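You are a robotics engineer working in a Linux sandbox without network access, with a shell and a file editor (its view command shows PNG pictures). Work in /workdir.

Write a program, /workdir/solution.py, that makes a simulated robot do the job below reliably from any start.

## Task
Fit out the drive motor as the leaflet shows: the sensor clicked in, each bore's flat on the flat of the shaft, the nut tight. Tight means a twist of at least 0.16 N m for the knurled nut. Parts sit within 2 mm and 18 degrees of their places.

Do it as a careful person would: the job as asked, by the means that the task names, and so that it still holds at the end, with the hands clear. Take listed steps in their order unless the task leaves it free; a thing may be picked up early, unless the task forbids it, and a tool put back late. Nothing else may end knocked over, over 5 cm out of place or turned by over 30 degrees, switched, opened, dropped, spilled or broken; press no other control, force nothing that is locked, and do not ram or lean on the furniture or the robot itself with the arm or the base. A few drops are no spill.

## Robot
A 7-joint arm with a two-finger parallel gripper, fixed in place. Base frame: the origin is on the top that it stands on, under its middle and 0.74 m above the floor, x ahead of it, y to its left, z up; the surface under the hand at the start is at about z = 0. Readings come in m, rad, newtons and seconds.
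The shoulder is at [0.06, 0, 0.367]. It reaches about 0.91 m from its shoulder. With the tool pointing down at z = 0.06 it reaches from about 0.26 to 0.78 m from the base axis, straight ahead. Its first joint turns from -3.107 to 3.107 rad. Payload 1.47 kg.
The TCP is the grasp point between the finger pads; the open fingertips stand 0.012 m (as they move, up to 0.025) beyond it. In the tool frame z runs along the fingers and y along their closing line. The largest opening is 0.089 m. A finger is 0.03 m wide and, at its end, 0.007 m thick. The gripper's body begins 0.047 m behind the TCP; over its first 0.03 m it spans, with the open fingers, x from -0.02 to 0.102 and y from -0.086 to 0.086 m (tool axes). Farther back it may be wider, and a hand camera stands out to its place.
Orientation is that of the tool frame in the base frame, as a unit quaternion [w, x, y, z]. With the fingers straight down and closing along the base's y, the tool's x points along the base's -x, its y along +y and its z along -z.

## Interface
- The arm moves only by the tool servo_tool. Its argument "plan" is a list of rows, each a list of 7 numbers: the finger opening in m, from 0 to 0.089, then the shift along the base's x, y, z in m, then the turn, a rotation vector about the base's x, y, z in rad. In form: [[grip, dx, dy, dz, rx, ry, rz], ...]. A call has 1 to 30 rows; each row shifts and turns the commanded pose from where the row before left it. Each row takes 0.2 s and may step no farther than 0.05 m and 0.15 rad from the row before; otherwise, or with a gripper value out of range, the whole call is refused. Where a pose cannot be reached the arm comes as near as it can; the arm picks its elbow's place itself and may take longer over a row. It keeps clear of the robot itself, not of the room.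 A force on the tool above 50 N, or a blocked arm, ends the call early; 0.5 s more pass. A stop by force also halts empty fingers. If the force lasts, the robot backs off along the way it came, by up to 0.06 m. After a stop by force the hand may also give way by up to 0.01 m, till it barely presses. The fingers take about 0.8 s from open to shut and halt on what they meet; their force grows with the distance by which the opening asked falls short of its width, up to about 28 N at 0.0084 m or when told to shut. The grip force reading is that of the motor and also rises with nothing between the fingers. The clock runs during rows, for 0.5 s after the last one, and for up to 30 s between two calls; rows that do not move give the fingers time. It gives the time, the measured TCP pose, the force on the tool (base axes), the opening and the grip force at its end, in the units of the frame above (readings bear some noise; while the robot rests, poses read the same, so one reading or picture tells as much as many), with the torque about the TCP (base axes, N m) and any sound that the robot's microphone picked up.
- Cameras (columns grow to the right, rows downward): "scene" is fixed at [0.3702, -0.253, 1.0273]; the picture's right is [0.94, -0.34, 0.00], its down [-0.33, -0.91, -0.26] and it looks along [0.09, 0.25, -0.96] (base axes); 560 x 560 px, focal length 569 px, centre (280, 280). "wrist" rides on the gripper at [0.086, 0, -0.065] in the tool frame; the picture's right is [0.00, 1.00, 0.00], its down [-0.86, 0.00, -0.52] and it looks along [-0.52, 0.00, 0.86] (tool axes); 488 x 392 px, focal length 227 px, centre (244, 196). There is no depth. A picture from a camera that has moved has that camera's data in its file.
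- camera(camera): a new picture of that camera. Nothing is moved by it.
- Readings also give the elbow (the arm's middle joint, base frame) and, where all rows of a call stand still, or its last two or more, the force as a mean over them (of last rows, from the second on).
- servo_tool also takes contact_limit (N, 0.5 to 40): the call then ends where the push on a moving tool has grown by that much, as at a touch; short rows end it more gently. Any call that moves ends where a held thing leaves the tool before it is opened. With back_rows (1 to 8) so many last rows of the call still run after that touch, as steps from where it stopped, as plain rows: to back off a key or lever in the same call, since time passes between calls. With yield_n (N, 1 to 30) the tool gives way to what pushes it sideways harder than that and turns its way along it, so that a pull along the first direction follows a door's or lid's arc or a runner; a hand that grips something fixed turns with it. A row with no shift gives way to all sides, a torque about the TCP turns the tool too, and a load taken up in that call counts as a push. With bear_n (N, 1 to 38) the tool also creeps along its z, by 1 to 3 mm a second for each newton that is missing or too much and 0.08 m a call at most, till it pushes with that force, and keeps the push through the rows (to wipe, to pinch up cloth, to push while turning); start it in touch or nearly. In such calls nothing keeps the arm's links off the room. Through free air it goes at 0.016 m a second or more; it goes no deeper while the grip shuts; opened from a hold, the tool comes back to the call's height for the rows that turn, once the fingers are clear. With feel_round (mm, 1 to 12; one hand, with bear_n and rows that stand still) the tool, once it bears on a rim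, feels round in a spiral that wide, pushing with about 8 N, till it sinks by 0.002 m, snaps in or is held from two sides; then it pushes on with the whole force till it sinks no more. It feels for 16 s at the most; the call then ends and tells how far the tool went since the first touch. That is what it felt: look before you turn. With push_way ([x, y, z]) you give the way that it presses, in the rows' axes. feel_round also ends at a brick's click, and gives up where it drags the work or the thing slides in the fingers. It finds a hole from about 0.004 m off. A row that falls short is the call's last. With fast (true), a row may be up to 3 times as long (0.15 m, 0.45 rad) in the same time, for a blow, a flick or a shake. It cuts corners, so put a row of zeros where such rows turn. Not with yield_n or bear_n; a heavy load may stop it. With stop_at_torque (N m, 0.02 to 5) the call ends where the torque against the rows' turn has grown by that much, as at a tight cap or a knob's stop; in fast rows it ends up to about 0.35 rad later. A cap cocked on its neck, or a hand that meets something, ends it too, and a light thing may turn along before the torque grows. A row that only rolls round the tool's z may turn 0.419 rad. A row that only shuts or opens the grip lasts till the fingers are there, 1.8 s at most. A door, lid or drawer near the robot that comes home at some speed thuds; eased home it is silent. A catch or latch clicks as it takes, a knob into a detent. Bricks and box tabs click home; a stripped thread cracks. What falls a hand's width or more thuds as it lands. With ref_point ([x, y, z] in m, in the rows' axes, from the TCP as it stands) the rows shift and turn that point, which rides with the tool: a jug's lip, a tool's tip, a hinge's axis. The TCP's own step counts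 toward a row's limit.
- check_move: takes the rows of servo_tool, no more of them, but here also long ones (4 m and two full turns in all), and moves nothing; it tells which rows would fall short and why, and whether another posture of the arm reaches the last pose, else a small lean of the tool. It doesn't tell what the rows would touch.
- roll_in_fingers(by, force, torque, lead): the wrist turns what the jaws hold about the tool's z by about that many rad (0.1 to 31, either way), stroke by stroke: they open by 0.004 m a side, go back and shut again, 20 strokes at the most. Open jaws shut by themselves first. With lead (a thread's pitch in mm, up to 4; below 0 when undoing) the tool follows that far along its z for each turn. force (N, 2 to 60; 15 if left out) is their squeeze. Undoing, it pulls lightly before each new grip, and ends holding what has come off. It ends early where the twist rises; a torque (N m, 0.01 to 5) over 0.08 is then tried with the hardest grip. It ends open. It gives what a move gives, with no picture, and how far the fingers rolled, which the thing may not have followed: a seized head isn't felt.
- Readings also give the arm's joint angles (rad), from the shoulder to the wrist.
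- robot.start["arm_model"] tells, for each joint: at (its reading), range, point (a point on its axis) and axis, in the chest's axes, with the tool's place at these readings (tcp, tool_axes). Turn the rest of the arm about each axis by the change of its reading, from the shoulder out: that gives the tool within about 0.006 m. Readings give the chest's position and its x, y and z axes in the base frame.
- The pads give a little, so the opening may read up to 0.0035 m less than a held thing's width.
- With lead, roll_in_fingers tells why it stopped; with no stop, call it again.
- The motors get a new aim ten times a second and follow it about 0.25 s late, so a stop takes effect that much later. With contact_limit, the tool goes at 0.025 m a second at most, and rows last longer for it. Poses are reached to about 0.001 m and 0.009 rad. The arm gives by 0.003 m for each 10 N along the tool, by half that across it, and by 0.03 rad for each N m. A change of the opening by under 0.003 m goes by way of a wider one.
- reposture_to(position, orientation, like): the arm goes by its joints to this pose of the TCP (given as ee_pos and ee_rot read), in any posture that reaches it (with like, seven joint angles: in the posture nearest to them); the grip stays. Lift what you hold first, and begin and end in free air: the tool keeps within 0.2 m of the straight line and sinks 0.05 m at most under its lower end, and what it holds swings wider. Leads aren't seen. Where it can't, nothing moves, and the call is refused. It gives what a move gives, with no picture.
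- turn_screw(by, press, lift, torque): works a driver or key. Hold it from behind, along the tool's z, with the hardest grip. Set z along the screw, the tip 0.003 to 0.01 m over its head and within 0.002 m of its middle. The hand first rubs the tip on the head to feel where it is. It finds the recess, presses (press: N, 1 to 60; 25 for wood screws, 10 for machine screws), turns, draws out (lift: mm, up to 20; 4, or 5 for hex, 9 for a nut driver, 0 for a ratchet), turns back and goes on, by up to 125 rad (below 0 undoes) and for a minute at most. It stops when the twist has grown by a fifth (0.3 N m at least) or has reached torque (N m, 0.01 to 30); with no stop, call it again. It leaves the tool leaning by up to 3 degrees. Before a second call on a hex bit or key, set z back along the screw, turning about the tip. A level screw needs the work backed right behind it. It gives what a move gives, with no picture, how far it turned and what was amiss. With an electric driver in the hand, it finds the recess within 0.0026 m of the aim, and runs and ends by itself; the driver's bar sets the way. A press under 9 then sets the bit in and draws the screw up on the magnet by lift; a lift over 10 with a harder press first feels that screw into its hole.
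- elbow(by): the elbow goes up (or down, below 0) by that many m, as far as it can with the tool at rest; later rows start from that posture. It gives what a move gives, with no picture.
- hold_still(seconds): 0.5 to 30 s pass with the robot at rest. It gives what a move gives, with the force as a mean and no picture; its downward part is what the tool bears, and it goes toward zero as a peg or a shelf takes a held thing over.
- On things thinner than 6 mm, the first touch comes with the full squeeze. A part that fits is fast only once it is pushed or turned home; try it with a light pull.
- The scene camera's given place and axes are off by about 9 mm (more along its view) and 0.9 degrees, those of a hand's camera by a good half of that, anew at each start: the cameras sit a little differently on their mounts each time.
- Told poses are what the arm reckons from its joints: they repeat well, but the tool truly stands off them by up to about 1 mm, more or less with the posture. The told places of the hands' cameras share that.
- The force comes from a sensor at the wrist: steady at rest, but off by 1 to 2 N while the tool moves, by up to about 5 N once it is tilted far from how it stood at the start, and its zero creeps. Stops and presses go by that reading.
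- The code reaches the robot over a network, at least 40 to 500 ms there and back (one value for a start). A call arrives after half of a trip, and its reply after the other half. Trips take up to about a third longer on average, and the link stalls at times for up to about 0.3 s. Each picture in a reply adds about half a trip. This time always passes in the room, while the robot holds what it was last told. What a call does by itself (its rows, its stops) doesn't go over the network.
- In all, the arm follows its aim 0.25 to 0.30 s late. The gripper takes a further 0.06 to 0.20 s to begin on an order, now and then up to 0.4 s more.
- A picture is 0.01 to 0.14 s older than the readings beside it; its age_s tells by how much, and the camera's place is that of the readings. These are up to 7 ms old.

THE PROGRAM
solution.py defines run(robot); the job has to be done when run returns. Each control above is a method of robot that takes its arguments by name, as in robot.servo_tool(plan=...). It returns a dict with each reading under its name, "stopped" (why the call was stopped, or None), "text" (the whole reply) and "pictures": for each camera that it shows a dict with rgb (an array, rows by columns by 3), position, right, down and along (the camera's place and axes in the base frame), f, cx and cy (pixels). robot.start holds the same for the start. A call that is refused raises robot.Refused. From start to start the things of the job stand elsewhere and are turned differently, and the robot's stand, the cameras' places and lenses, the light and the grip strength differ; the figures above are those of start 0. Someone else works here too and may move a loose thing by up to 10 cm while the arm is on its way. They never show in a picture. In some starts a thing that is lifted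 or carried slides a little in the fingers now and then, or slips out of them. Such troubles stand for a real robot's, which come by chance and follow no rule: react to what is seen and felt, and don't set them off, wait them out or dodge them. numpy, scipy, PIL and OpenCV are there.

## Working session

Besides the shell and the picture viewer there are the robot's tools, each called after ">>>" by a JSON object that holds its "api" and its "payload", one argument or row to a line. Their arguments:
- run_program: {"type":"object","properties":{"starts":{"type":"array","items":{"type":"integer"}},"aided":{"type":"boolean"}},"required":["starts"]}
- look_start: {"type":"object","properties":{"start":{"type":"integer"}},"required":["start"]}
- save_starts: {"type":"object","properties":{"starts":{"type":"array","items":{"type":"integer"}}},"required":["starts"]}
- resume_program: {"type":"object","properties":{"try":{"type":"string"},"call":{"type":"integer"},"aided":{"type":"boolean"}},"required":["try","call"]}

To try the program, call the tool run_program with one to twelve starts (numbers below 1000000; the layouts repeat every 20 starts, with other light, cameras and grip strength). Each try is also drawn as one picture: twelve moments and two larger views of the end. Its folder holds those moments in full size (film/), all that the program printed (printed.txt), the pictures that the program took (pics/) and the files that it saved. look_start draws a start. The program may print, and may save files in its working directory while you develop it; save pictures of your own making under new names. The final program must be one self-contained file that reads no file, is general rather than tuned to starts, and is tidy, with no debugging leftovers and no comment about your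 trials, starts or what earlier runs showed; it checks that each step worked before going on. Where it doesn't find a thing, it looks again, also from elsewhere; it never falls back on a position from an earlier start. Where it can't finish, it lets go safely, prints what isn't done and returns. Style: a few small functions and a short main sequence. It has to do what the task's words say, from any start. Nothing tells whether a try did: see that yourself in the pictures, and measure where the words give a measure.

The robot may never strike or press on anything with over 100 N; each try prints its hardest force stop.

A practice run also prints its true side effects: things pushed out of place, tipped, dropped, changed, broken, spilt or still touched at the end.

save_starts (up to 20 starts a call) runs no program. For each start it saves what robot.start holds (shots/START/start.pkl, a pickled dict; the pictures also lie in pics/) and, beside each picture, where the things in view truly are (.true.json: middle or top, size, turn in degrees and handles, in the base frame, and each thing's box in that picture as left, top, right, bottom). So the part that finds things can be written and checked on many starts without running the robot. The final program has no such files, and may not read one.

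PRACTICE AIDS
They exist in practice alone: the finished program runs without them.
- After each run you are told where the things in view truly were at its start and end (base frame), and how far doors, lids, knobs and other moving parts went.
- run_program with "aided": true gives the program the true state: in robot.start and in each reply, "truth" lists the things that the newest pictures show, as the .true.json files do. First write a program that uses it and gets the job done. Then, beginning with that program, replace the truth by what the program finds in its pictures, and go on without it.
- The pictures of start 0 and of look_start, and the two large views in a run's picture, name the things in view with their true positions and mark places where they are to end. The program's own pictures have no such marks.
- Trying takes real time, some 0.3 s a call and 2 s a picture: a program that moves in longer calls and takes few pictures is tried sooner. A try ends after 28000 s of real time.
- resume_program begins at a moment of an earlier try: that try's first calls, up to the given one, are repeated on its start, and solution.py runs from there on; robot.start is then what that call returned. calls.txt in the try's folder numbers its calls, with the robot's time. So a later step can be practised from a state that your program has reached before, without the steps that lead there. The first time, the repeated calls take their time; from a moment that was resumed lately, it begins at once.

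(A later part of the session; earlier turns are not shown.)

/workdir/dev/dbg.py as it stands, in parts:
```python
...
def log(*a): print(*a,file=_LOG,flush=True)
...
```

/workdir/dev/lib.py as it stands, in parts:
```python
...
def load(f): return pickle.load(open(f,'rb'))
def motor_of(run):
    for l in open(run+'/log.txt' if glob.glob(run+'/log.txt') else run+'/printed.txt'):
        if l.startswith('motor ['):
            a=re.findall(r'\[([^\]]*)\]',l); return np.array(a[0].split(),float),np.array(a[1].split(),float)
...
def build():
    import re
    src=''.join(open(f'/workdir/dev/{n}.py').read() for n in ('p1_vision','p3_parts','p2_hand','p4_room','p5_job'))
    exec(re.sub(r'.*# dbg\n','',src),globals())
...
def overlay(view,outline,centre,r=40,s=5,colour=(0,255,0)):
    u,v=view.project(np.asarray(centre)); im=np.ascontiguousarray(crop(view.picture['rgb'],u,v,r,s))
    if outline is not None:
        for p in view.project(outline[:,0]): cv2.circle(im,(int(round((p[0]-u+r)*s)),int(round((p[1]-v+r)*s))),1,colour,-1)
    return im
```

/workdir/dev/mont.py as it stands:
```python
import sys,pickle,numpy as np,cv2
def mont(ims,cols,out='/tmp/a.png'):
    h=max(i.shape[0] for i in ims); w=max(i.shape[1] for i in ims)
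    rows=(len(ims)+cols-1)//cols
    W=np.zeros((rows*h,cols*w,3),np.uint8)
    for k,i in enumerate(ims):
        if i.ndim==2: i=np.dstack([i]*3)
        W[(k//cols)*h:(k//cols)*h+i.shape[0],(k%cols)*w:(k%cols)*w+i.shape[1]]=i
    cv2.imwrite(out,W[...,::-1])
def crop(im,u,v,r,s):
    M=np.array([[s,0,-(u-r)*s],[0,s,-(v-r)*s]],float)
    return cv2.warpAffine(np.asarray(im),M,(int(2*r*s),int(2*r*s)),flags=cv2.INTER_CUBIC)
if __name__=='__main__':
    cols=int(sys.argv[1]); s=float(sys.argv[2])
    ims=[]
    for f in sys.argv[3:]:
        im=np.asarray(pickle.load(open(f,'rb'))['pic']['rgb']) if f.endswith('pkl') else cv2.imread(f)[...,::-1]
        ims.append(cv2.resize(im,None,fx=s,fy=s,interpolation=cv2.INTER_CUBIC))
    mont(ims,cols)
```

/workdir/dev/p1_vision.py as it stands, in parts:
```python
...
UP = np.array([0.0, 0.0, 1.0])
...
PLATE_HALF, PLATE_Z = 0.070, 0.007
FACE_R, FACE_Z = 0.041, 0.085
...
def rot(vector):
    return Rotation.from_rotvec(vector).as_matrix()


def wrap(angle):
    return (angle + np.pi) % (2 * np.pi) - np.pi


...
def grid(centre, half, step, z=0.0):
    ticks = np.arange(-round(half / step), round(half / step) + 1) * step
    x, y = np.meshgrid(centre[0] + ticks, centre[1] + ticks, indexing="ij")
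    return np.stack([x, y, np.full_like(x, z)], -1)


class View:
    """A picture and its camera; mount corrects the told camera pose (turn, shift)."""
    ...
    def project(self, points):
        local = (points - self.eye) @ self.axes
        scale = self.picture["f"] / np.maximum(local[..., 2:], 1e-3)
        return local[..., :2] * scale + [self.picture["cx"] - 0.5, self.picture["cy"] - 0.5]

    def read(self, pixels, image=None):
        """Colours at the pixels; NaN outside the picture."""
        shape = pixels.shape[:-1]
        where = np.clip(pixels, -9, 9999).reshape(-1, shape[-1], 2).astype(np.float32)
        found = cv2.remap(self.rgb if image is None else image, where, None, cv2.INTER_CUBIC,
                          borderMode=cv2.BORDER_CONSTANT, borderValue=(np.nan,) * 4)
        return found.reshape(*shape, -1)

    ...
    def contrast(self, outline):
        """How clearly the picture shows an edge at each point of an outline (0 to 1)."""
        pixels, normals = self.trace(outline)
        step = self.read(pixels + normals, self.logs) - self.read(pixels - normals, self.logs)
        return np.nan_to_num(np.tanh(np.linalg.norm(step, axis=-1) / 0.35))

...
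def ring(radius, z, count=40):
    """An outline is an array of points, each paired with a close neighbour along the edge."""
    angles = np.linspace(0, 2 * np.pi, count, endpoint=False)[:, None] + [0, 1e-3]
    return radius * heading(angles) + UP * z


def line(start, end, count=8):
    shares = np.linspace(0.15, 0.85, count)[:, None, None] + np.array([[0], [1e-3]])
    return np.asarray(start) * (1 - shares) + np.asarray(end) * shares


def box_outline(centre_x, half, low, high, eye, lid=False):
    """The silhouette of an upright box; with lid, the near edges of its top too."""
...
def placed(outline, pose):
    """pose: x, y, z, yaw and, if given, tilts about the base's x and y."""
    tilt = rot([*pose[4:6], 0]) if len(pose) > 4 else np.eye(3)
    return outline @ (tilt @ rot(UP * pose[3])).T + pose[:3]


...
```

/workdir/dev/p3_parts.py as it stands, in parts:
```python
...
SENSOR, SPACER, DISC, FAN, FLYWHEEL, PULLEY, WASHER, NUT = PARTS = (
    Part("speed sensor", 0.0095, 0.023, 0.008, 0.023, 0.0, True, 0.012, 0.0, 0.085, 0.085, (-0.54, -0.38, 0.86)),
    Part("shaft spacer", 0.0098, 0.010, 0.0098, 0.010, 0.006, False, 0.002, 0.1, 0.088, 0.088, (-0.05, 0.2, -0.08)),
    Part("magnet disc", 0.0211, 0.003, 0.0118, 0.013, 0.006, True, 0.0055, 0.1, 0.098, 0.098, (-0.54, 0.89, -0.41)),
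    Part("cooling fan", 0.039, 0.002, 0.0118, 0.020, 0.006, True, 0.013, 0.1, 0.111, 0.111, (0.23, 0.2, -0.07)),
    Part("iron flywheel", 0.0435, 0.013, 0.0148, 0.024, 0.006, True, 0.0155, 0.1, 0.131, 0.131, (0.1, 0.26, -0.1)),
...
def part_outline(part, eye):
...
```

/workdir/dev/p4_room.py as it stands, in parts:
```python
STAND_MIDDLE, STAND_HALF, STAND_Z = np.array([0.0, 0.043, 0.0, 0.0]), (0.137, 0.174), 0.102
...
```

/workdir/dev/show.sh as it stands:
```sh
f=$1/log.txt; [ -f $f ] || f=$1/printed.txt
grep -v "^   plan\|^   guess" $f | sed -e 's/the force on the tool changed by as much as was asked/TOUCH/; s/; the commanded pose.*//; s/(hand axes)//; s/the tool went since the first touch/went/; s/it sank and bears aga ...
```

```bash
cd /workdir && python3 dev/events.py runs/018_* | sed -e 's/ yaw-\?[0-9.]*//g; s/ q0\.[0-9]*//g' | tr '|' '\n' | cut -c1-150
```

```text
018_start40 sensor0 0 
 sensor1 ([0.466, -0.267, 0.012], 0, 20) DROP 0.0 0 
 sensor2 NO GRIP@0.128 
 sensor3 ([0.627, 0.02, 0.006], 90, 34) NO GRIP@0.037 
 spacer0 DROP 0.036 1 
 spacer1 ([0.561, -0.238, 0.01], 90, 48) NO GRIP@0.027 
 spacer2 ([0.56, -0.235, 0.01], 90, 56) NO GRIP@0.028 
 spacer3 ([0.562, -0.237, 0.01], 90, 64) NO GRIP@0.027 
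 disc0 DROP 0.104 10 
 disc1 ([0.544, -0.144, 0.02], 95, 78) 
 disc2 ([0.544, -0.144, 0.02], 95, 84) 
 disc3 ([0.544, -0.144, 0.02], 95, 90) 
 fan0 DROP 0.007 1 
 fan1 ([0.791, -0.568, 0.01], 0, 102) 
 fan2 ([0.791, -0.568, 0.01], 0, 108) 
 fan3 ([0.791, -0.568, 0.01], 0, 114) 
 flywheel0 DROP 0.106 3 
 flywheel1 ([0.189, 0.072, 0.012], 0, 125) SLID[ 2.   1.2 -7.5  1. ]t6 aside 
 flywheel2 
 flywheel3 ([0.495, -0.099, 0.104], 2, 142) 
 pulley0 DROP 0.015 3 
 pulley1 ([0.417, -0.017, 0.01], 180, 153) SLID[ 0.2 -0.5 -0.3 -0.5]t179 
 washer0 DROP 0.0 0 
 washer1 ([0.657, -0.246, 0.002], 180, 170) NO GRIP@0.035 
 washer2 ([0.657, -0.246, 0.002], 180, 178) NO GRIP@0.029 
 washer3 ([0.657, -0.246, 0.002], 180, 186) NO GRIP@0.034 
 nut0 DROP 0.112 8 
 nut1 ([0.55, 0.043, 0.007], 0, 199)
018_start41 sensor0 0 DROP 0.109 10 
 sensor1 ([0.532, 0.004, 0.012], 0, 25) aside 
 sensor2 
 spacer0 DROP 0.036 1 
 spacer1 ([0.433, -0.065, 0.09], 0, 46) 
 spacer2 ([0.433, -0.065, 0.09], 0, 52) 
 spacer3 ([0.433, -0.065, 0.09], 0, 58) 
 disc0 DROP 0.015 1 
 disc1 ([0.775, -0.175, 0.007], 0, 69) aside 
 disc2 
 fan0 DROP 0.032 3 
 fan1 ([0.278, -0.359, 0.01], 0, 88) LEFT[ 0.46 -0.06  0.25]row 13 
 fan2 ([0.164, -0.53, -0.73], 0, 99) 
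 fan3 ([0.164, -0.53, -0.73], 0, 105) 
 flywheel0 DROP 0.114 6 
 flywheel1 ([0.372, 0.033, 0.012], 0, 116) 
 flywheel2 ([0.46, -0.064, 0.12], 2, 130) 
 flywheel3 ([0.46, -0.064, 0.12], 2, 136) 
 pulley0 OFF[10.1 80.   0. ] 
 pulley1 ([0.544, -0.203, 0.01], 0, 143) DROP 0.0 0 
 pulley2 ([0.46, -0.064, 0.142], 2, 154) 
 pulley3 ([0.46, -0.064, 0.142], 2, 160) 
 washer0 DROP 0.038 1 
 washer1 ([0.482, -0.206, 0.002], 180, 171) SLID[ 0.8  0.6  0.4 -0.5]t180 
 nut0 DROP 0.117 3 
 nut1 ([0.539, -0.056, 0.015], 0, 187) NO GRIP@0.028 
 nut2 ([0.539, -0.056, 0.015], 0, 195) NO GRIP@0.028 
 nut3 ([0.539, -0.056, 0.015], 0, 203) NO GRIP@0.029
018_start42 sensor0 0 OFF[79.9 74.3  0. ] 
 sensor1 ([0.33, -0.2, 0.012], 0, 20) aside 
 sensor2 DROP 0.0 0 
 sensor3 
 spacer0 DROP 0.1 3 
 spacer1 ([0.326, -0.224, 0.005], 180, 41) SLID[-0.3  0.   0.3 -0.2]t179 
 disc0 DROP 0.073 5 
 disc1 ([0.495, -0.056, 0.007], 0, 58) 
 fan0 DROP 0.069 2 
 fan1 ([0.75, -0.513, 0.01], 180, 74) 
 fan2 ([0.75, -0.513, 0.01], 180, 80) 
 fan3 ([0.75, -0.513, 0.01], 180, 86) 
 flywheel0 DROP 0.085 5 
 flywheel1 ([0.342, -0.846, -0.728], 180, 97) 
 flywheel2 ([0.342, -0.846, -0.728], 180, 103) 
 flywheel3 ([0.342, -0.846, -0.728], 180, 109) 
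 pulley0 DROP 0.102 3 
 pulley1 ([0.156, 0.168, 0.01], 0, 120)
018_start43 sensor0 0 DROP 0.033 1 
 sensor1 NO GRIP@0.129 
 sensor2 ([0.375, -0.468, 0.006], 90, 24) NO GRIP@0.037 
 sensor3 ([0.375, -0.476, 0.006], 90, 33) NO GRIP@0.037 
 spacer0 aside 
 spacer1 OFF[ 62.5 -19.6   0. ] 
 spacer2 ([0.299, 0.034, 0.005], 0, 46) DROP 0.0 0 
 disc0 DROP 0.011 1 
 disc1 ([0.431, -0.316, 0.012], 16, 61) NO GRIP@0.035 
 disc2 ([0.431, -0.316, 0.012], 16, 69) NO GRIP@0.034 
 disc3 ([0.432, -0.316, 0.012], 15, 77) NO GRIP@0.034 
 fan0 DROP 0.1 8 
 fan1 ([0.382, -0.278, 0.014], 7, 90) SLID[ 0.5  0.  -0.3 -0.7]t7 f f 
 flywheel0 DROP 0.101 3 
 flywheel1 ([0.185, -0.328, 0.017], 7, 107) 
 flywheel2 ([0.185, -0.328, 0.017], 7, 114) 
 flywheel3 ([0.185, -0.328, 0.017], 7, 121) SLID[0.  0.8 1.4 0.8]t7 f F f f SLID[-1.3  0.7  2.2 -5.2]t5 aside 
 pulley0 DROP 0.008 1 
 pulley1 ([0.282, -0.313, 0.194], 51, 137) 
 pulley2 ([0.282, -0.313, 0.194], 51, 143) 
 pulley3 ([0.282, -0.313, 0.194], 51, 149) 
 washer0 DROP 0.037 1 
 washer1 ([0.237, -0.382, 0.01], 0, 160) 
 washer2 ([0.237, -0.382, 0.01], 0, 166) NO GRIP@0.028 
 washer3 ([0.237, -0.382, 0.01], 0, 174) OFF[517.6 401.1  -8. ] 
 nut0 DROP 0.116 6 
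 nut1 ([0.237, -0.196, 0.007], 180, 186) SLID[-0.6 -0.5 -0.3 -0.1]t180 f f 
 nut2 ([0.281, -0.32, 0.18], 180, 199) NO GRIP@0.029 
 nut3 ([0.281, -0.32, 0.18], 180, 207) NO GRIP@0.029
```

```bash
cd /workdir && for r in runs/01[4-8]_*; do f=$r/log.txt; [ -f $f ] || f=$r/printed.txt; grep -B3 "left the tool" $f | grep "gripped\|left the tool" | cut -c1-170 | sed "s|^|$(basename $r) |; s/ q=\[[^]]*\]//; s/F=\[[^]]*\]//"; done; grep -n "" runs/018_start41/calls.txt | sed -n '1,3p'; grep -n "left the tool" runs/018_start41/calls.txt | head
```

```text
014_start0    gripped: t=341.9 p=[0.2539, -0.0531, 0.0417]  w=0.0295
014_start0    carry failed: t=348.1 p=[0.2542, -0.0528, 0.2692]  w=0.0 stopped in row 5: the held thing left the tool; the 
014_start0    gripped: t=437.8 p=[0.3907, -0.0319, 0.0289]  w=0.0281
014_start0    carry failed: t=442.4 p=[0.394, -0.0316, 0.2282]  w=0.0 stopped in row 6: the held thing left the tool; the
015_start2    gripped: t=188.6 p=[0.2691, -0.2544, 0.0413]  w=0.0297
015_start2    carried: t=192.7 p=[0.2713, -0.2523, 0.2701]  w=0.0 stopped in row 2: the held thing left the tool; the com
016_start11    gripped: t=110.9 p=[0.3189, 0.2308, 0.0373]  w=0.0159
016_start11    carried: t=118.1 p=[0.192, 0.5186, 0.2697]  w=0.0 heard: thud stopped in row 8: the held thing left the tool; 
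016_start8    gripped: t=191.8 p=[0.6544, -0.3713, 0.0328]  w=0.0231
016_start8    carried: t=200.4 p=[0.4947, -0.0958, 0.2322]  w=0.0 stopped in row 3: the held thing left the tool; the comma
017_start5    gripped: t=249.1 p=[0.1535, 0.2865, 0.0423]  w=0.0296
017_start5    carried: t=251.8 p=[0.1536, 0.2878, 0.2568]  w=0.0 stopped in row 6: the held thing left the tool; the comma
018_start41    gripped: t=447.0 p=[0.2797, -0.3596, 0.0389]  w=0.0239
018_start41    carried: t=452.3 p=[0.461, -0.0631, 0.253]  w=0.0 heard: thud stopped in row 13: the held thing left the to
1:1 0.8 s servo_tool
2:2 0.9 s camera
3:3 0.9 s camera
```

```bash
cd /workdir && sh dev/show.sh runs/018_start40 200 | awk '/^iron flywheel 1/,/^belt pulley 0/' | head -40;  sh dev/show.sh runs/018_start40 200 | awk '/^belt pulley 1/,/^knurled nut 0/' | grep -v "yaw.*q 0\.[012]" | head -40
```

```text
iron flywheel 1
   note ([0.189, 0.072, 0.012], 0, 125)
   #126 seen-true [0.5 0.1 0. ] yaw -4.0 q 0.8 true in hand [-23.3  -1.  -91.7] -25.0 tilt 0
   gripped: t=688.5 p=[0.1963, 0.0754, 0.0427] F=[0.1, 0.0, -0.3] w=0.0293
   #127 seen-true [-0.3  0.2  0. ] yaw -2.0 q 0.7 true in hand [ -8.   -0.4 -42.7] -25.0 tilt 0
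   aside [0.3053 0.1564 0.    ]
   carried: t=695.0 p=[0.3118, 0.1588, 0.0732] F=[-0.2, 0.0, -6.3] w=0.0293
   #128 seen-true [-1.7 -0.1  6.9] yaw -2.9 q -1 true in hand [ -6.    0.8 -50.2] -24.0 tilt 6
   #128 seen-true [-1.7 -0.1  7.3] yaw 11.0 q 0.31 true in hand [ -6.    0.8 -50.2] -24.0 tilt 6
   set down: t=698.0 p=[0.3118, 0.1595, 0.0434] F=[-0.3, 0.2, -6.3] w=0.0287 row 8: TOUCH
   released: t=701.2 p=[0.3121, 0.1595, 0.0435] F=[-0.2, 0.2, -0.5] w=0.0435
iron flywheel 2
   #129 seen-true [0.1 0.2 0. ] yaw -2.0 q 0.86 true in hand [  0.4  -0.9 -90.1] -31.3 tilt 0
   gripped: t=714.2 p=[0.3062, 0.1566, 0.0403] F=[0.3, 0.0, -0.2] w=0.0293
   #130 seen-true [-0.2 -0.1  0. ] yaw 3.0 q 0.77 true in hand [ -0.5  -0.4 -40.3] -30.4 tilt 0
   carried: t=720.2 p=[0.4962, -0.0993, 0.2549] F=[-0.2, 0.1, -6.3] w=0.0293
   #131 seen-true [-0.6  0.2  0.4] yaw 2.8 q -1 true in hand [ -0.3   0.2 -40.9] -30.2 tilt 1
   #131 seen-true [-0.6  0.2  0.8] yaw 2.0 q 0.73 true in hand [ -0.3   0.2 -40.9] -30.2 tilt 1
   off goal [ 0.2012 -0.039  -0.2234] -0.8914636946356403
   down 0.1711: t=727.5 p=[0.4955, -0.0992, 0.1693] F=[0.8, -0.3, -6.6] w=0.0293
   released: t=731.0 p=[0.4955, -0.0992, 0.1693] F=[-0.1, 0.1, -0.6] w=0.0441
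   #133 seen-true [ 0.1  0.6 38.7] yaw -19.0 q 0.2 true in hand [  -0.4    0.1 -144.6] -29.3 tilt 2
   #133 seen-true [-1.1  0.6 39.9] yaw -87.0 q 0.23 true in hand [  -0.4    0.1 -144.6] -29.3 tilt 2
   #134 seen-true [ 0.7  0.7 39.8] yaw 110.0 q 0.25 true in hand [   0.1   -1.  -144.3] -1.0 tilt 2
   #134 seen-true [ 0.   0.6 57. ] yaw -1.0 q 0.26 true in hand [   0.1   -1.  -144.3] -1.0 tilt 2
   #135 seen-true [ 0.5  0.4 39.3] yaw 142.0 q 0.2 true in hand [  -0.2    0.2 -143.7] -46.8 tilt 2
   #135 seen-true [-0.8  0.4 53.7] yaw -154.0 q 0.17 true in hand [  -0.2    0.2 -143.7] -46.8 tilt 2
   #136 seen-true [ 0.1  0.5 38.8] yaw -119.0 q 0.21 true in hand [   0.5    0.  -144.4] 44.8 tilt 2
   #136 seen-true [-3.   0.4 52.8] yaw -112.0 q 0.19 true in hand [   0.5    0.  -144.4] 44.8 tilt 2
iron flywheel 3
   note ([0.495, -0.099, 0.104], 2, 142)
belt pulley 0
belt pulley 1
   note ([0.417, -0.017, 0.01], 180, 153)
   #154 seen-true [-0.3 -1.3 -0. ] yaw 178.0 q 0.89 true in hand [ -0.8   1.4 -78.9] -16.5 tilt 180
   gripped: t=845.4 p=[0.417, -0.0139, 0.0305] F=[0.1, 0.5, -0.4] w=0.0275
   #155 seen-true [-1.3 -1.4  0. ] yaw -179.0 q 0.86 true in hand [ -2.3   0.4 -30.5] -9.0 tilt 180
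   carried: t=849.6 p=[0.4923, -0.0978, 0.2458] F=[-0.1, 0.5, -1.1] w=0.0275
   #156 seen-true [-1.6 -1.2  0.2] yaw -178.5 q -1 true in hand [ -2.1  -0.1 -30.8] -9.5 tilt 179
   #156 seen-true [-1.6 -1.2  0. ] yaw -180.0 q 0.77 true in hand [ -2.1  -0.1 -30.8] -9.5 tilt 179
   off goal [ 0.6539 -0.4282  0.0166] -1.891463694635629
   down 0.1858: t=854.9 p=[0.4933, -0.098, 0.1849] F=[3.7, -0.7, 0.2] w=0.0275
   released: t=858.8 p=[0.4933, -0.098, 0.1844] F=[-0.1, 0.5, -0.4] w=0.0435
   #159 seen-true [-0.4  1.2 34.3] yaw -71.0 q 0.31 true in hand [  -0.6   -0.6 -119.1] 177.9 tilt 178
thrust washer 0
   #160 seen-true [-0.3  0.3 -0. ] yaw 17.5 q 0.56 true in hand [  1.9  -0.9 -73.1] -17.3 tilt 0
   gripped: t=884.9 p=[0.6152, -0.2887, 0.0345] F=[0.2, 0.6, 0.0] w=0.0255
   #161 seen-true [-0.9  0.7 -0. ] yaw 17.5 q 0.81 true in hand [  0.8   0.1 -22.5] -17.6 tilt 1
   note DROP 0.0 0
   carried: t=891.7 p=[0.4957, -0.0995, 0.237] F=[0.0, 0.5, -0.4] w=0.0
   #162 seen-true [-218.7  -10.2  177. ] yaw -49.1 q 0.3 true in hand [ 218.1   10.8 -235.4] 49.0 tilt 180
   #163 seen-true [-160.3  148.9  176.7] yaw -49.1 q 0.3 true in hand [ 160.1 -149.  -235.8] 3.4 tilt 180
   #163 seen-true [-161.2  148.9  175.3] yaw -49.1 q 0.34 true in hand [ 160.1 -149.  -235.8] 3.4 tilt 180
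   #164 seen-true [-145.5 -163.9  182.3] yaw -49.1 q 0.31 true in hand [ 145.   164.2 -235.1] 94.9 tilt 180
thrust washer 1
   note ([0.657, -0.246, 0.002], 180, 170)
   #171 seen-true [ 7.5  0.4 12. ] yaw -26.2 q 0.39 true in hand [ -0.2  -4.5 -85.1] -48.7 tilt 180
   no grip: t=944.1 p=[0.6608, -0.2394, 0.0349] F=[-0.1, 0.5, -0.4] w=0.0
thrust washer 2
   note ([0.657, -0.246, 0.002], 180, 178)
   #179 seen-true [-44.1 -38.7   0. ] yaw -31.4 q 0.42 true in hand [ 46.6  38.1 -85.1] 1.3 tilt 180
   no grip: t=989.9 p=[0.6159, -0.2898, 0.0288] F=[-0.8, -2.3, 4.2] w=0.0136
thrust washer 3
   note ([0.657, -0.246, 0.002], 180, 186)
   #187 seen-true [ 7.5  0.3 12. ] yaw -26.3 q 0.5 true in hand [ -0.7  -3.7 -84.4] -48.6 tilt 180
   no grip: t=1040.1 p=[0.661, -0.2393, 0.0344] F=[0.2, 0.4, -0.4] w=0.0
knurled nut 0
```

```bash
cd /workdir && cat > /tmp/a.py <<'E'
exec(open('dev/lib.py').read()); build()
ims=[]
for run,name,lo,hi in ((40,'speed sensor',34,36),(40,'shaft spacer',48,50),(40,'magnet disc',70,78),(41,'shaft spacer',38,46),(41,'knurled nut',187,189),(43,'magnet disc',61,63),(43,'iron flywheel',107,109),(43,'thrust washer',160,168),(43,'belt pulley',128,134),(40,'thrust washer',171,171),(42,'cooling fan',70,74),(43,'speed sensor',24,26)):
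    best=None
    for n in range(lo,hi+1):
        d=load(glob.glob(f'runs/018_start{run}/d_{n:03d}*')[0]); t=d['truth'].get(name)
        if t is None: continue
        v=View(d['pic'],d['mount']); dist=np.linalg.norm(v.eye-t['centre']); p=v.project(np.array(t['centre']))
        if (best is None or dist<best[0]) and 20<p[0]<470 and 20<p[1]<370: best=dist,v,t,n
    dist,v,t,n=best
    im=overlay(v,None,t['centre'],r=55,s=3); cv2.putText(im,f'{run} #{n} {name} t{t["tilt"]}',(3,14),0,0.5,(255,255,0),1); ims.append(im)
mont(ims,4,'/tmp/m.png')
E
python3 /tmp/a.py; sh dev/show.sh runs/018_start43 200 | awk '/^knurled nut 1/,/^knurled nut 2/' | grep -v "yaw.*q 0\.[012]" | cut -c1-170 | tail -9
```

```text
   felt: t=1088.5 p=[0.28, -0.3198, 0.1978] F=[-0.1, 0.0, 1.6] w=0.0301 went: [-0.0075, 0.003, -0.0208] row 3: SANK
   rolled: t=1151.4 p=[0.2804, -0.3195, 0.2001] F=[0.0, 0.4, 0.2] w=0.0448 fingers rolled: 18.326 strokes: 7
   rolled: t=1214.1 p=[0.2797, -0.3188, 0.2017] F=[0.1, 0.3, 0.3] w=0.0448 fingers rolled: 15.708 strokes: 6
   rolled: t=1275.0 p=[0.2789, -0.3188, 0.2023] F=[0.0, 0.7, 0.3] w=0.0448 fingers rolled: 15.708 strokes: 6
   rolled: t=1337.6 p=[0.2794, -0.318, 0.2033] F=[0.1, 0.2, 0.4] w=0.0448 fingers rolled: 15.708 strokes: 6
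   rolled: t=1398.5 p=[0.2795, -0.3186, 0.2052] F=[-0.1, 0.6, 0.5] w=0.0448 fingers rolled: 15.708 strokes: 6
   rolled: t=1459.3 p=[0.2782, -0.3182, 0.2063] F=[0.1, 0.5, 0.4] w=0.0448 fingers rolled: 15.708 strokes: 6
   released: t=1462.3 p=[0.2782, -0.3182, 0.2062] F=[0.2, 0.7, 0.4] w=0.0429
knurled nut 2
```

View /tmp/m.png

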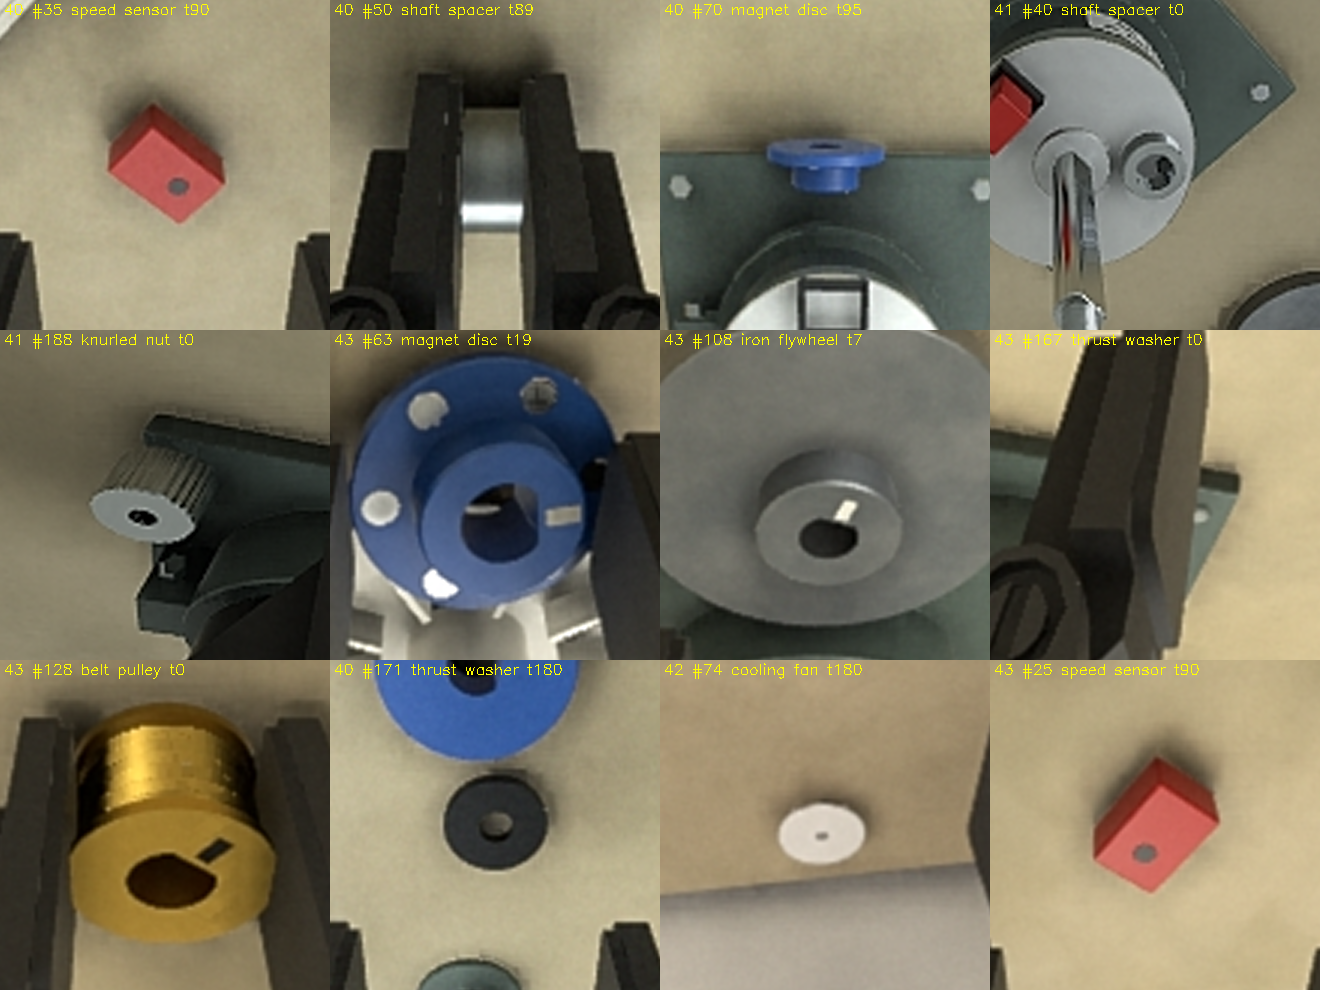

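```bash
cd /workdir && cat > /tmp/a.py <<'E'
exec(open('dev/lib.py').read()); build()
from collections import defaultdict
Q=defaultdict(list); odd=[]
for run in sorted(glob.glob('runs/01[4-8]_*')):
    f=run+'/log.txt' if glob.glob(run+'/log.txt') else run+'/printed.txt'
    for l in open(f):
        m=re.match(r'   #(\d+) seen-true\(hand axes\) \[([^\]]*)\] yaw \S+ q (\S+) true in hand \[([^\]]*)\] \S+ tilt (\d+)',l)
        if not m: continue
        g=glob.glob(f'{run}/d_{int(m.group(1)):03d}*')[0]
        if 'locate' not in g: continue
        d=load(g); e=np.array(m.group(2).split(),float); q=float(m.group(3)); tilt=int(m.group(5))
        if np.linalg.norm(e)<4 and tilt<3: Q[d['part']].append(q)
        else: odd.append((run[5:],m.group(1),d['part'].split()[1],e.round().tolist(),q,tilt))
for k,v in Q.items(): print(k,len(v),np.sort(v)[:6],np.median(v))
for o in odd: print(*o)
ims=[]
for f in sorted(glob.glob('runs/015_start3/d_0*'))[13:]:
    d=load(f); t=d['truth'].get('shaft spacer')
    if t and t['centre'][0]<0.13 and len(ims)<4:
        v=View(d['pic'],d['mount']); ims.append(overlay(v,None,t['centre'],r=80,s=2)); print(f,v.eye)
mont(ims,4,'/tmp/m.png')
E
python3 /tmp/a.py
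```

```text
speed sensor 68 [0.5  0.55 0.61 0.61 0.65 0.65] 0.81
shaft spacer 21 [0.75 0.81 0.88 0.88 0.92 0.94] 1.0
magnet disc 36 [0.62 0.65 0.66 0.66 0.67 0.68] 0.73
cooling fan 24 [0.62 0.64 0.65 0.67 0.67 0.68] 0.925
iron flywheel 29 [0.54 0.57 0.65 0.71 0.72 0.72] 0.82
belt pulley 23 [0.72 0.73 0.83 0.88 0.89 0.89] 0.94
thrust washer 15 [0.38 0.41 0.42 0.45 0.45 0.47] 0.48
knurled nut 18 [0.67 0.84 0.86 0.91 0.91 0.92] 0.975
014_start1 56 washer [-511.0, 165.0, 0.0] 0.0 0
015_start1 45 washer [-9.0, -0.0, -12.0] 0.36 0
015_start3 20 spacer [65.0, 16.0, 0.0] 0.0 0
016_start4 25 disc [-74.0, 54.0, 0.0] 0.02 0
017_start8 25 disc [-75.0, 77.0, 0.0] 0.0 0
018_start40 14 sensor [-1.0, 80.0, 0.0] 0.19 0
018_start40 25 sensor [30.0, -176.0, 92.0] 0.28 90
018_start40 26 sensor [73.0, -166.0, 92.0] 0.42 90
018_start40 27 sensor [11.0, -179.0, 92.0] 0.61 90
018_start40 35 sensor [8.0, 2.0, 0.0] 0.45 90
018_start40 36 sensor [6.0, 4.0, 0.0] 0.57 90
018_start40 49 spacer [-0.0, 3.0, 4.0] 0.39 90
018_start40 57 spacer [2.0, -0.0, 4.0] 0.41 90
018_start40 65 spacer [6.0, 1.0, 4.0] 0.41 90
018_start40 154 pulley [-0.0, -1.0, -0.0] 0.89 180
018_start40 171 washer [8.0, 0.0, 12.0] 0.39 180
018_start40 179 washer [-44.0, -39.0, 0.0] 0.42 180
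018_start40 187 washer [8.0, 0.0, 12.0] 0.5 180
018_start41 137 pulley [10.0, 80.0, 0.0] 0.0 0
018_start41 172 washer [1.0, -1.0, 0.0] 0.72 180
018_start41 188 nut [133.0, -160.0, -8.0] 0.47 0
018_start41 196 nut [132.0, -160.0, -8.0] 0.61 0
018_start41 204 nut [133.0, -160.0, -8.0] 0.56 0
018_start42 14 sensor [80.0, 74.0, 0.0] 0.0 0
018_start42 42 spacer [-0.0, -2.0, 0.0] 1.0 180
018_start43 17 sensor [-113.0, -87.0, 92.0] 0.53 90
018_start43 25 sensor [8.0, -0.0, 0.0] 0.45 90
018_start43 26 sensor [7.0, -2.0, -0.0] 0.43 90
018_start43 34 sensor [8.0, -0.0, 0.0] 0.47 90
018_start43 35 sensor [9.0, -2.0, 0.0] 0.39 90
018_start43 40 spacer [62.0, -20.0, 0.0] 0.0 0
018_start43 62 disc [-1.0, 1.0, 2.0] 0.3 16
018_start43 70 disc [-1.0, 0.0, 2.0] 0.25 16
018_start43 78 disc [-2.0, 1.0, 2.0] 0.34 15
018_start43 91 fan [-1.0, 1.0, 2.0] 0.41 7
018_start43 108 flywheel [6.0, -0.0, 1.0] 0.24 7
018_start43 115 flywheel [6.0, -0.0, 1.0] 0.23 7
018_start43 122 flywheel [6.0, 1.0, 1.0] 0.26 7
018_start43 167 washer [154.0, -53.0, -8.0] 0.31 0
018_start43 175 washer [518.0, 401.0, -8.0] 0.0 0
018_start43 187 nut [0.0, 1.0, 0.0] 0.98 180
018_start43 200 nut [200.0, -114.0, -173.0] 0.55 180
018_start43 208 nut [200.0, -115.0, -173.0] 0.53 180
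runs/015_start3/d_020_wrist_locate.pkl [ 0.2975 -0.1443  0.1181]
runs/015_start3/d_021_wrist_survey.pkl [ 0.2866 -0.3366  0.4169]
runs/015_start3/d_022_wrist_survey.pkl [ 0.2708 -0.3317  0.4175]
runs/015_start3/d_023_wrist_survey.pkl [ 0.2637 -0.3163  0.4174]
```

View /tmp/m.png

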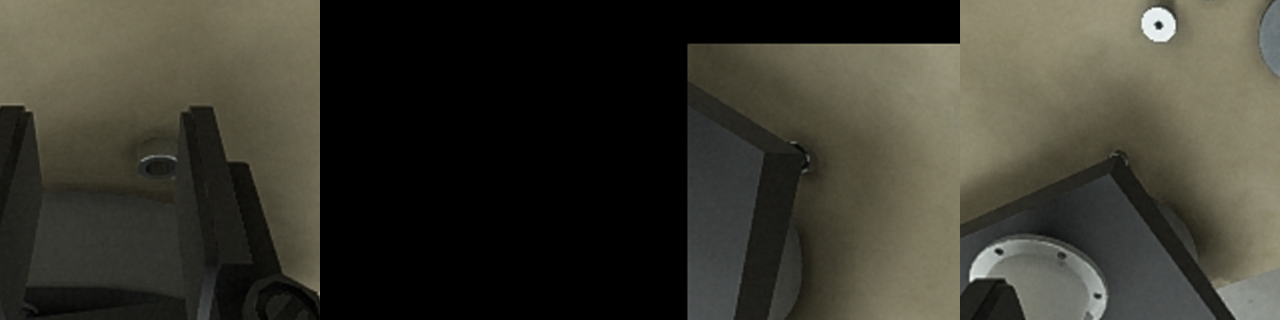

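```bash
cd /workdir && cat > /tmp/a.py <<'E'
exec(open('dev/lib.py').read()); build()
ims=[]
for run,n,name in (('018_start40',155,'belt pulley'),('017_start8',54,'belt pulley'),('018_start43',188,'knurled nut'),('017_start8',64,'knurled nut')):
    d=load(glob.glob(f'runs/{run}/d_{n:03d}*')[0]); v=View(d['pic'],d['mount']); ims.append(overlay(v,None,d['truth'][name]['centre'],r=40,s=4))
for run,ns in (('017_start8',(4,5,6,7)),('017_start5',(4,5,6,7))):
    motor,mount=motor_of('runs/'+run)
    for n in ns:
        d=load(glob.glob(f'runs/{run}/d_{n:03d}*')[0]); v=View(d['pic'],mount)
        o=np.vstack([ring(0.066,0.05,36),line([0,0,0.007],[0.1,0,0.007],20)])
        im=overlay(v,placed(o,motor),motor[:3]+UP*0.05,r=80,s=2); cv2.putText(im,'%d'%np.degrees(wrap(d['yaw']-motor[3])),(3,14),0,0.5,(255,255,0),1); ims.append(im)
mont(ims,4,'/tmp/m.png')
E
python3 /tmp/a.py
```

```text
(no output)
```

View /tmp/m.png

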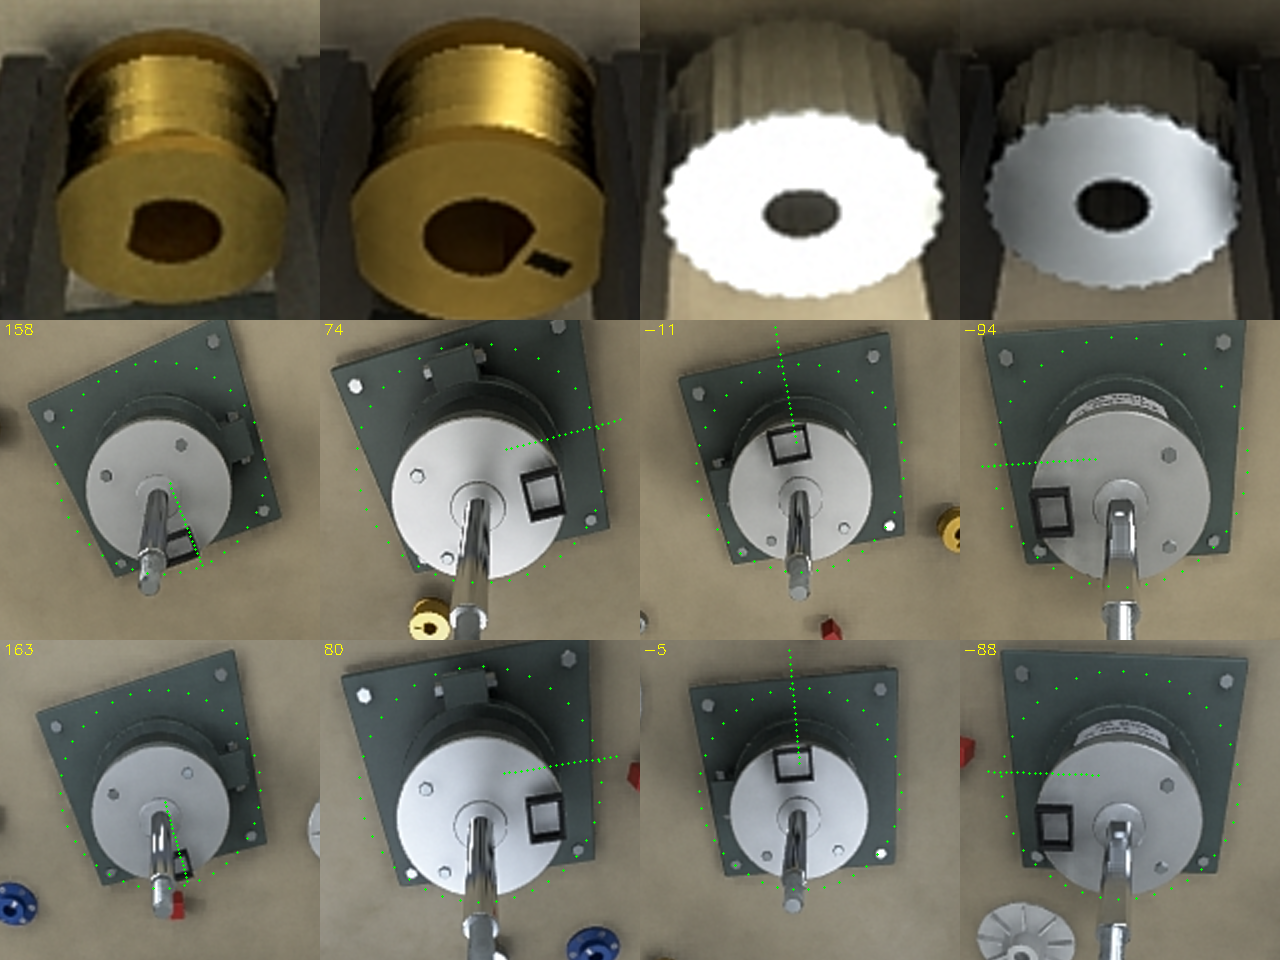

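```bash
cd /workdir && cat > /tmp/a.py <<'E'
exec(open('dev/lib.py').read()); build()
st=pickle.load(open(sorted(glob.glob('shots/*/start.pkl'))[0],'rb'))
print([j['range'] for j in st['arm_model']['joints']] if 'joints' in st['arm_model'] else st['arm_model'])
ims=[]
for f,c,r in (('runs/015_start3/d_020_wrist_locate.pkl',[0.1,-0.08,0.03],130),('runs/015_start3/d_023_wrist_survey.pkl',[0.08,-0.03,0.03],130),('runs/018_start40/d_126_wrist_locate.pkl',[0.1,0.07,0.03],130)):
    d=load(f); v=View(d['pic'],d['mount'])
    eye=v.eye-STAND_MIDDLE[:3]
    o=np.vstack([ring(0.13,0.0,120),placed(box_outline(0,STAND_HALF,0.08,STAND_Z,eye,lid=True),STAND_MIDDLE)])
    v.picture=dict(v.picture,rgb=(255*(v.rgb/255)**0.55).astype(np.uint8))
    ims.append(overlay(v,o,c,r=r,s=1.7))
mont(ims,3,'/tmp/m.png')
def evidence(view,part,places):
    o=part_outline(part._replace(keyed=False),None)[::2]
    return view.contrast(o+places[...,None,None,:]).mean(-1)
for run,part,ns in ((41,SPACER,range(37,41)),(41,NUT,range(178,182)),(43,WASHER,range(151,155)),(43,DISC,range(52,56)),(43,FLYWHEEL,range(98,102)),(41,DISC,range(60,64))):
    motor,mount=motor_of(f'runs/018_start{run}')
    fs=[f for n in range(ns[0]-2,ns[-1]+3) for f in glob.glob(f'runs/018_start{run}/d_{n:03d}*see_on*')]
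    ds=[load(f) for f in fs]; ds=[d for d in ds if d['part']==part.name]; views=[View(d['pic'],d['mount']) for d in ds]
    t=[d['truth'][part.name] for d in ds if part.name in d['truth']]
    t0=time.time()
    G=grid(motor,0.12,0.001); loc=(G-motor[:3])@rot(UP*motor[3])
    G[...,2]=np.where(np.hypot(loc[...,0],loc[...,1])<FACE_R,FACE_Z,0.008*(abs(loc[...,:2]).max(-1)<PLATE_HALF))
    S=np.sort([evidence(v,part,G) for v in views],0)[-2:].mean(0)
    pk=np.argwhere(S==maximum_filter(S,21)); pk=sorted(pk,key=lambda p:-S[tuple(p)])[:4]
    print(run,part.name,len(views),t and t[-1]['centre'],[(G[tuple(p)].round(3).tolist(),round(float(S[tuple(p)]),2)) for p in pk],round(time.time()-t0,1))
E
python3 /tmp/a.py
```

```text
{'at': [-0.91385, -0.25011, 0.09861, 2.16805, 0.02583, 1.22295, 2.31466], 'range': [[-3.05433, 3.05433], [-2.02458, 2.05949], [-3.05433, 3.05433], [-0.05236, 3.15905], [-3.05433, 3.05433], [-1.65806, 3.10669], [-3.05433, 3.05433]], 'point': [[0.06, 0.0, 0.0], [0.06, 0.0, 0.0], [0.0157, 0.0574, 0.2839], [0.0507, 0.0205, 0.2969], [0.2881, -0.2346, 0.2528], [0.2881, -0.2346, 0.2528], [0.3395, -0.2905, 0.1558]], 'axis': [[0.0, 0.0, 1.0], [0.7919, 0.6107, 0.0], [-0.1511, 0.1959, 0.9689], [0.7298, 0.6833, -0.0244], [0.6364, -0.6918, -0.3412], [0.736, 0.677, 0.0], [-0.0003, 0.0002, -1.0]], 'slides': [False, False, False, False, False, False, False], 'tcp': [0.3395, -0.2904, 0.006], 'tool_axes': [[-1.0, 0.0001, 0.0003], [0.0001, 1.0, 0.0002], [-0.0003, 0.0002, -1.0]]}Traceback (most recent call last):
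  File "/tmp/a.py", line 23, in <module>
    S=np.sort([evidence(v,part,G) for v in views],0)[-2:].mean(0)
               ~~~~~~~~^^^^^^^^^^
  File "/tmp/a.py", line 14, in evidence
    return view.contrast(o+places[...,None,None,:]).mean(-1)
           ~~~~~~~~~~~~~^^^^^^^^^^^^^^^^^^^^^^^^^^^
  File "<string>", line 90, in contrast
  File "<string>", line 73, in read
cv2.error: OpenCV(4.12.0) /io/opencv/modules/imgproc/src/imgwarp.cpp:1713: error: (-215:Assertion failed) dst.cols < SHRT_MAX && dst.rows < SHRT_MAX && src.cols < SHRT_MAX && src.rows < SHRT_MAX in function 'remap'
```

View /tmp/m.png

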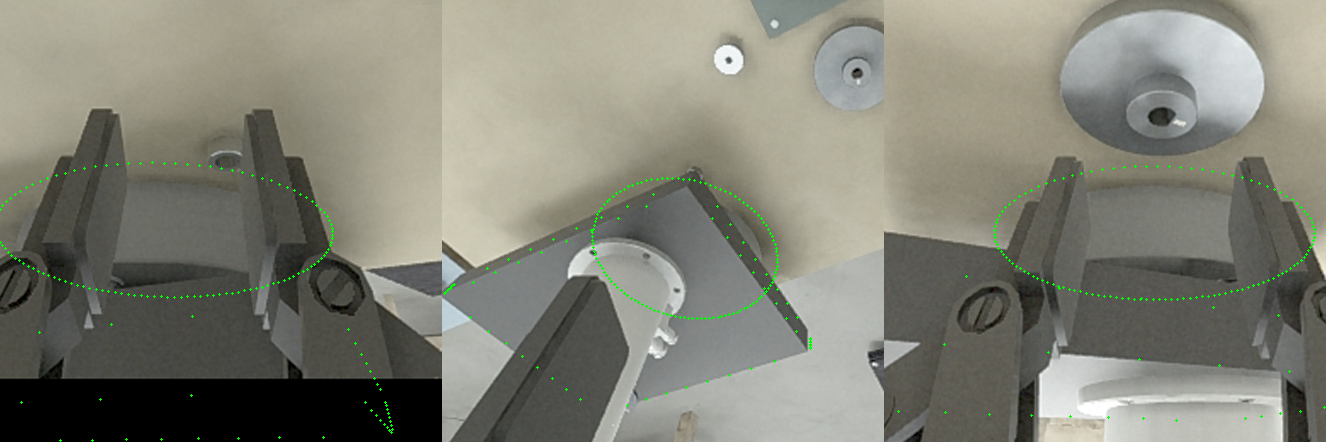

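```bash
cd /workdir && cat > /tmp/a.py <<'E'
exec(open('dev/lib.py').read()); build()
def evidence(view,part,places):
    o=part_outline(part._replace(keyed=False),None)[::2]
    return np.array([view.contrast(o+row[:,None,None]).mean(-1) for row in places])
for run,part,ns in ((41,SPACER,range(37,41)),(41,NUT,range(178,182)),(43,WASHER,range(151,155)),(43,DISC,range(52,56)),(43,FLYWHEEL,range(98,102)),(41,DISC,range(60,64)),(41,WASHER,range(162,166)),(40,WASHER,range(162,166)),(40,PULLEY,range(144,148))):
    motor,mount=motor_of(f'runs/018_start{run}')
    fs=[f for n in range(ns[0]-2,ns[-1]+3) for f in glob.glob(f'runs/018_start{run}/d_{n:03d}*see_on*')]
    ds=[load(f) for f in fs]; ds=[d for d in ds if d['part']==part.name]; views=[View(d['pic'],d['mount']) for d in ds]
    t=[d['truth'][part.name] for d in ds if part.name in d['truth']]
    t0=time.time()
    G=grid(motor,0.12,0.001); loc=(G-motor[:3])@rot(UP*motor[3])
    G[...,2]=np.where(np.hypot(loc[...,0],loc[...,1])<FACE_R,FACE_Z,0.008*(abs(loc[...,:2]).max(-1)<PLATE_HALF))
    S=np.sort([evidence(v,part,G) for v in views[-3:]],0)[-2:].mean(0)
    pk=np.argwhere(S==maximum_filter(S,21)); pk=sorted(pk,key=lambda p:-S[tuple(p)])[:3]
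    print(run,part.name,len(t),t and t[-1]['centre'],motor[:2].round(3),[(G[tuple(p)].round(3).tolist(),round(float(S[tuple(p)]),2)) for p in pk],round(time.time()-t0,1))
E
python3 /tmp/a.py
```

```text
41 shaft spacer 3 [0.433, -0.065, 0.09] [ 0.46  -0.064] [([0.434, -0.065, 0.085], 0.89), ([0.418, -0.024, 0.008], 0.8), ([0.369, 0.047, 0.0], 0.76)] 1.0
41 knurled nut 3 [0.539, -0.056, 0.015] [ 0.46  -0.064] [([0.54, -0.057, 0.008], 0.99), ([0.511, -0.035, 0.008], 0.71), ([0.466, 0.015, 0.008], 0.66)] 1.0
43 thrust washer 3 [0.237, -0.382, 0.01] [ 0.281 -0.319] [([0.238, -0.381, 0.008], 0.88), ([0.339, -0.261, 0.008], 0.71), ([0.337, -0.331, 0.008], 0.67)] 1.0
43 magnet disc 3 [0.431, -0.316, 0.012] [ 0.281 -0.319] [([0.276, -0.352, 0.085], 0.58), ([0.218, -0.211, 0.0], 0.55), ([0.214, -0.199, 0.0], 0.53)] 1.5
43 iron flywheel 3 [0.185, -0.328, 0.017] [ 0.281 -0.319] [([0.184, -0.327, 0.0], 0.71), ([0.216, -0.209, 0.0], 0.49), ([0.31, -0.349, 0.008], 0.46)] 1.5
41 magnet disc 3 [0.775, -0.175, 0.007] [ 0.46  -0.064] [([0.423, -0.035, 0.008], 0.72), ([0.44, -0.062, 0.085], 0.64), ([0.39, -0.06, 0.008], 0.6)] 1.5
41 thrust washer 3 [0.482, -0.206, 0.002] [ 0.46  -0.064] [([0.542, -0.065, 0.008], 0.69), ([0.46, 0.018, 0.008], 0.68), ([0.45, -0.063, 0.085], 0.67)] 1.0
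40 thrust washer 3 [0.657, -0.246, 0.002] [ 0.495 -0.099] [([0.543, -0.068, 0.008], 0.72), ([0.577, -0.1, 0.008], 0.69), ([0.495, -0.181, 0.008], 0.67)] 1.0
40 belt pulley 3 [0.417, -0.017, 0.01] [ 0.495 -0.099] [([0.417, -0.016, 0.0], 0.94), ([0.491, -0.099, 0.085], 0.64), ([0.514, 0.021, 0.0], 0.63)] 1.0
```

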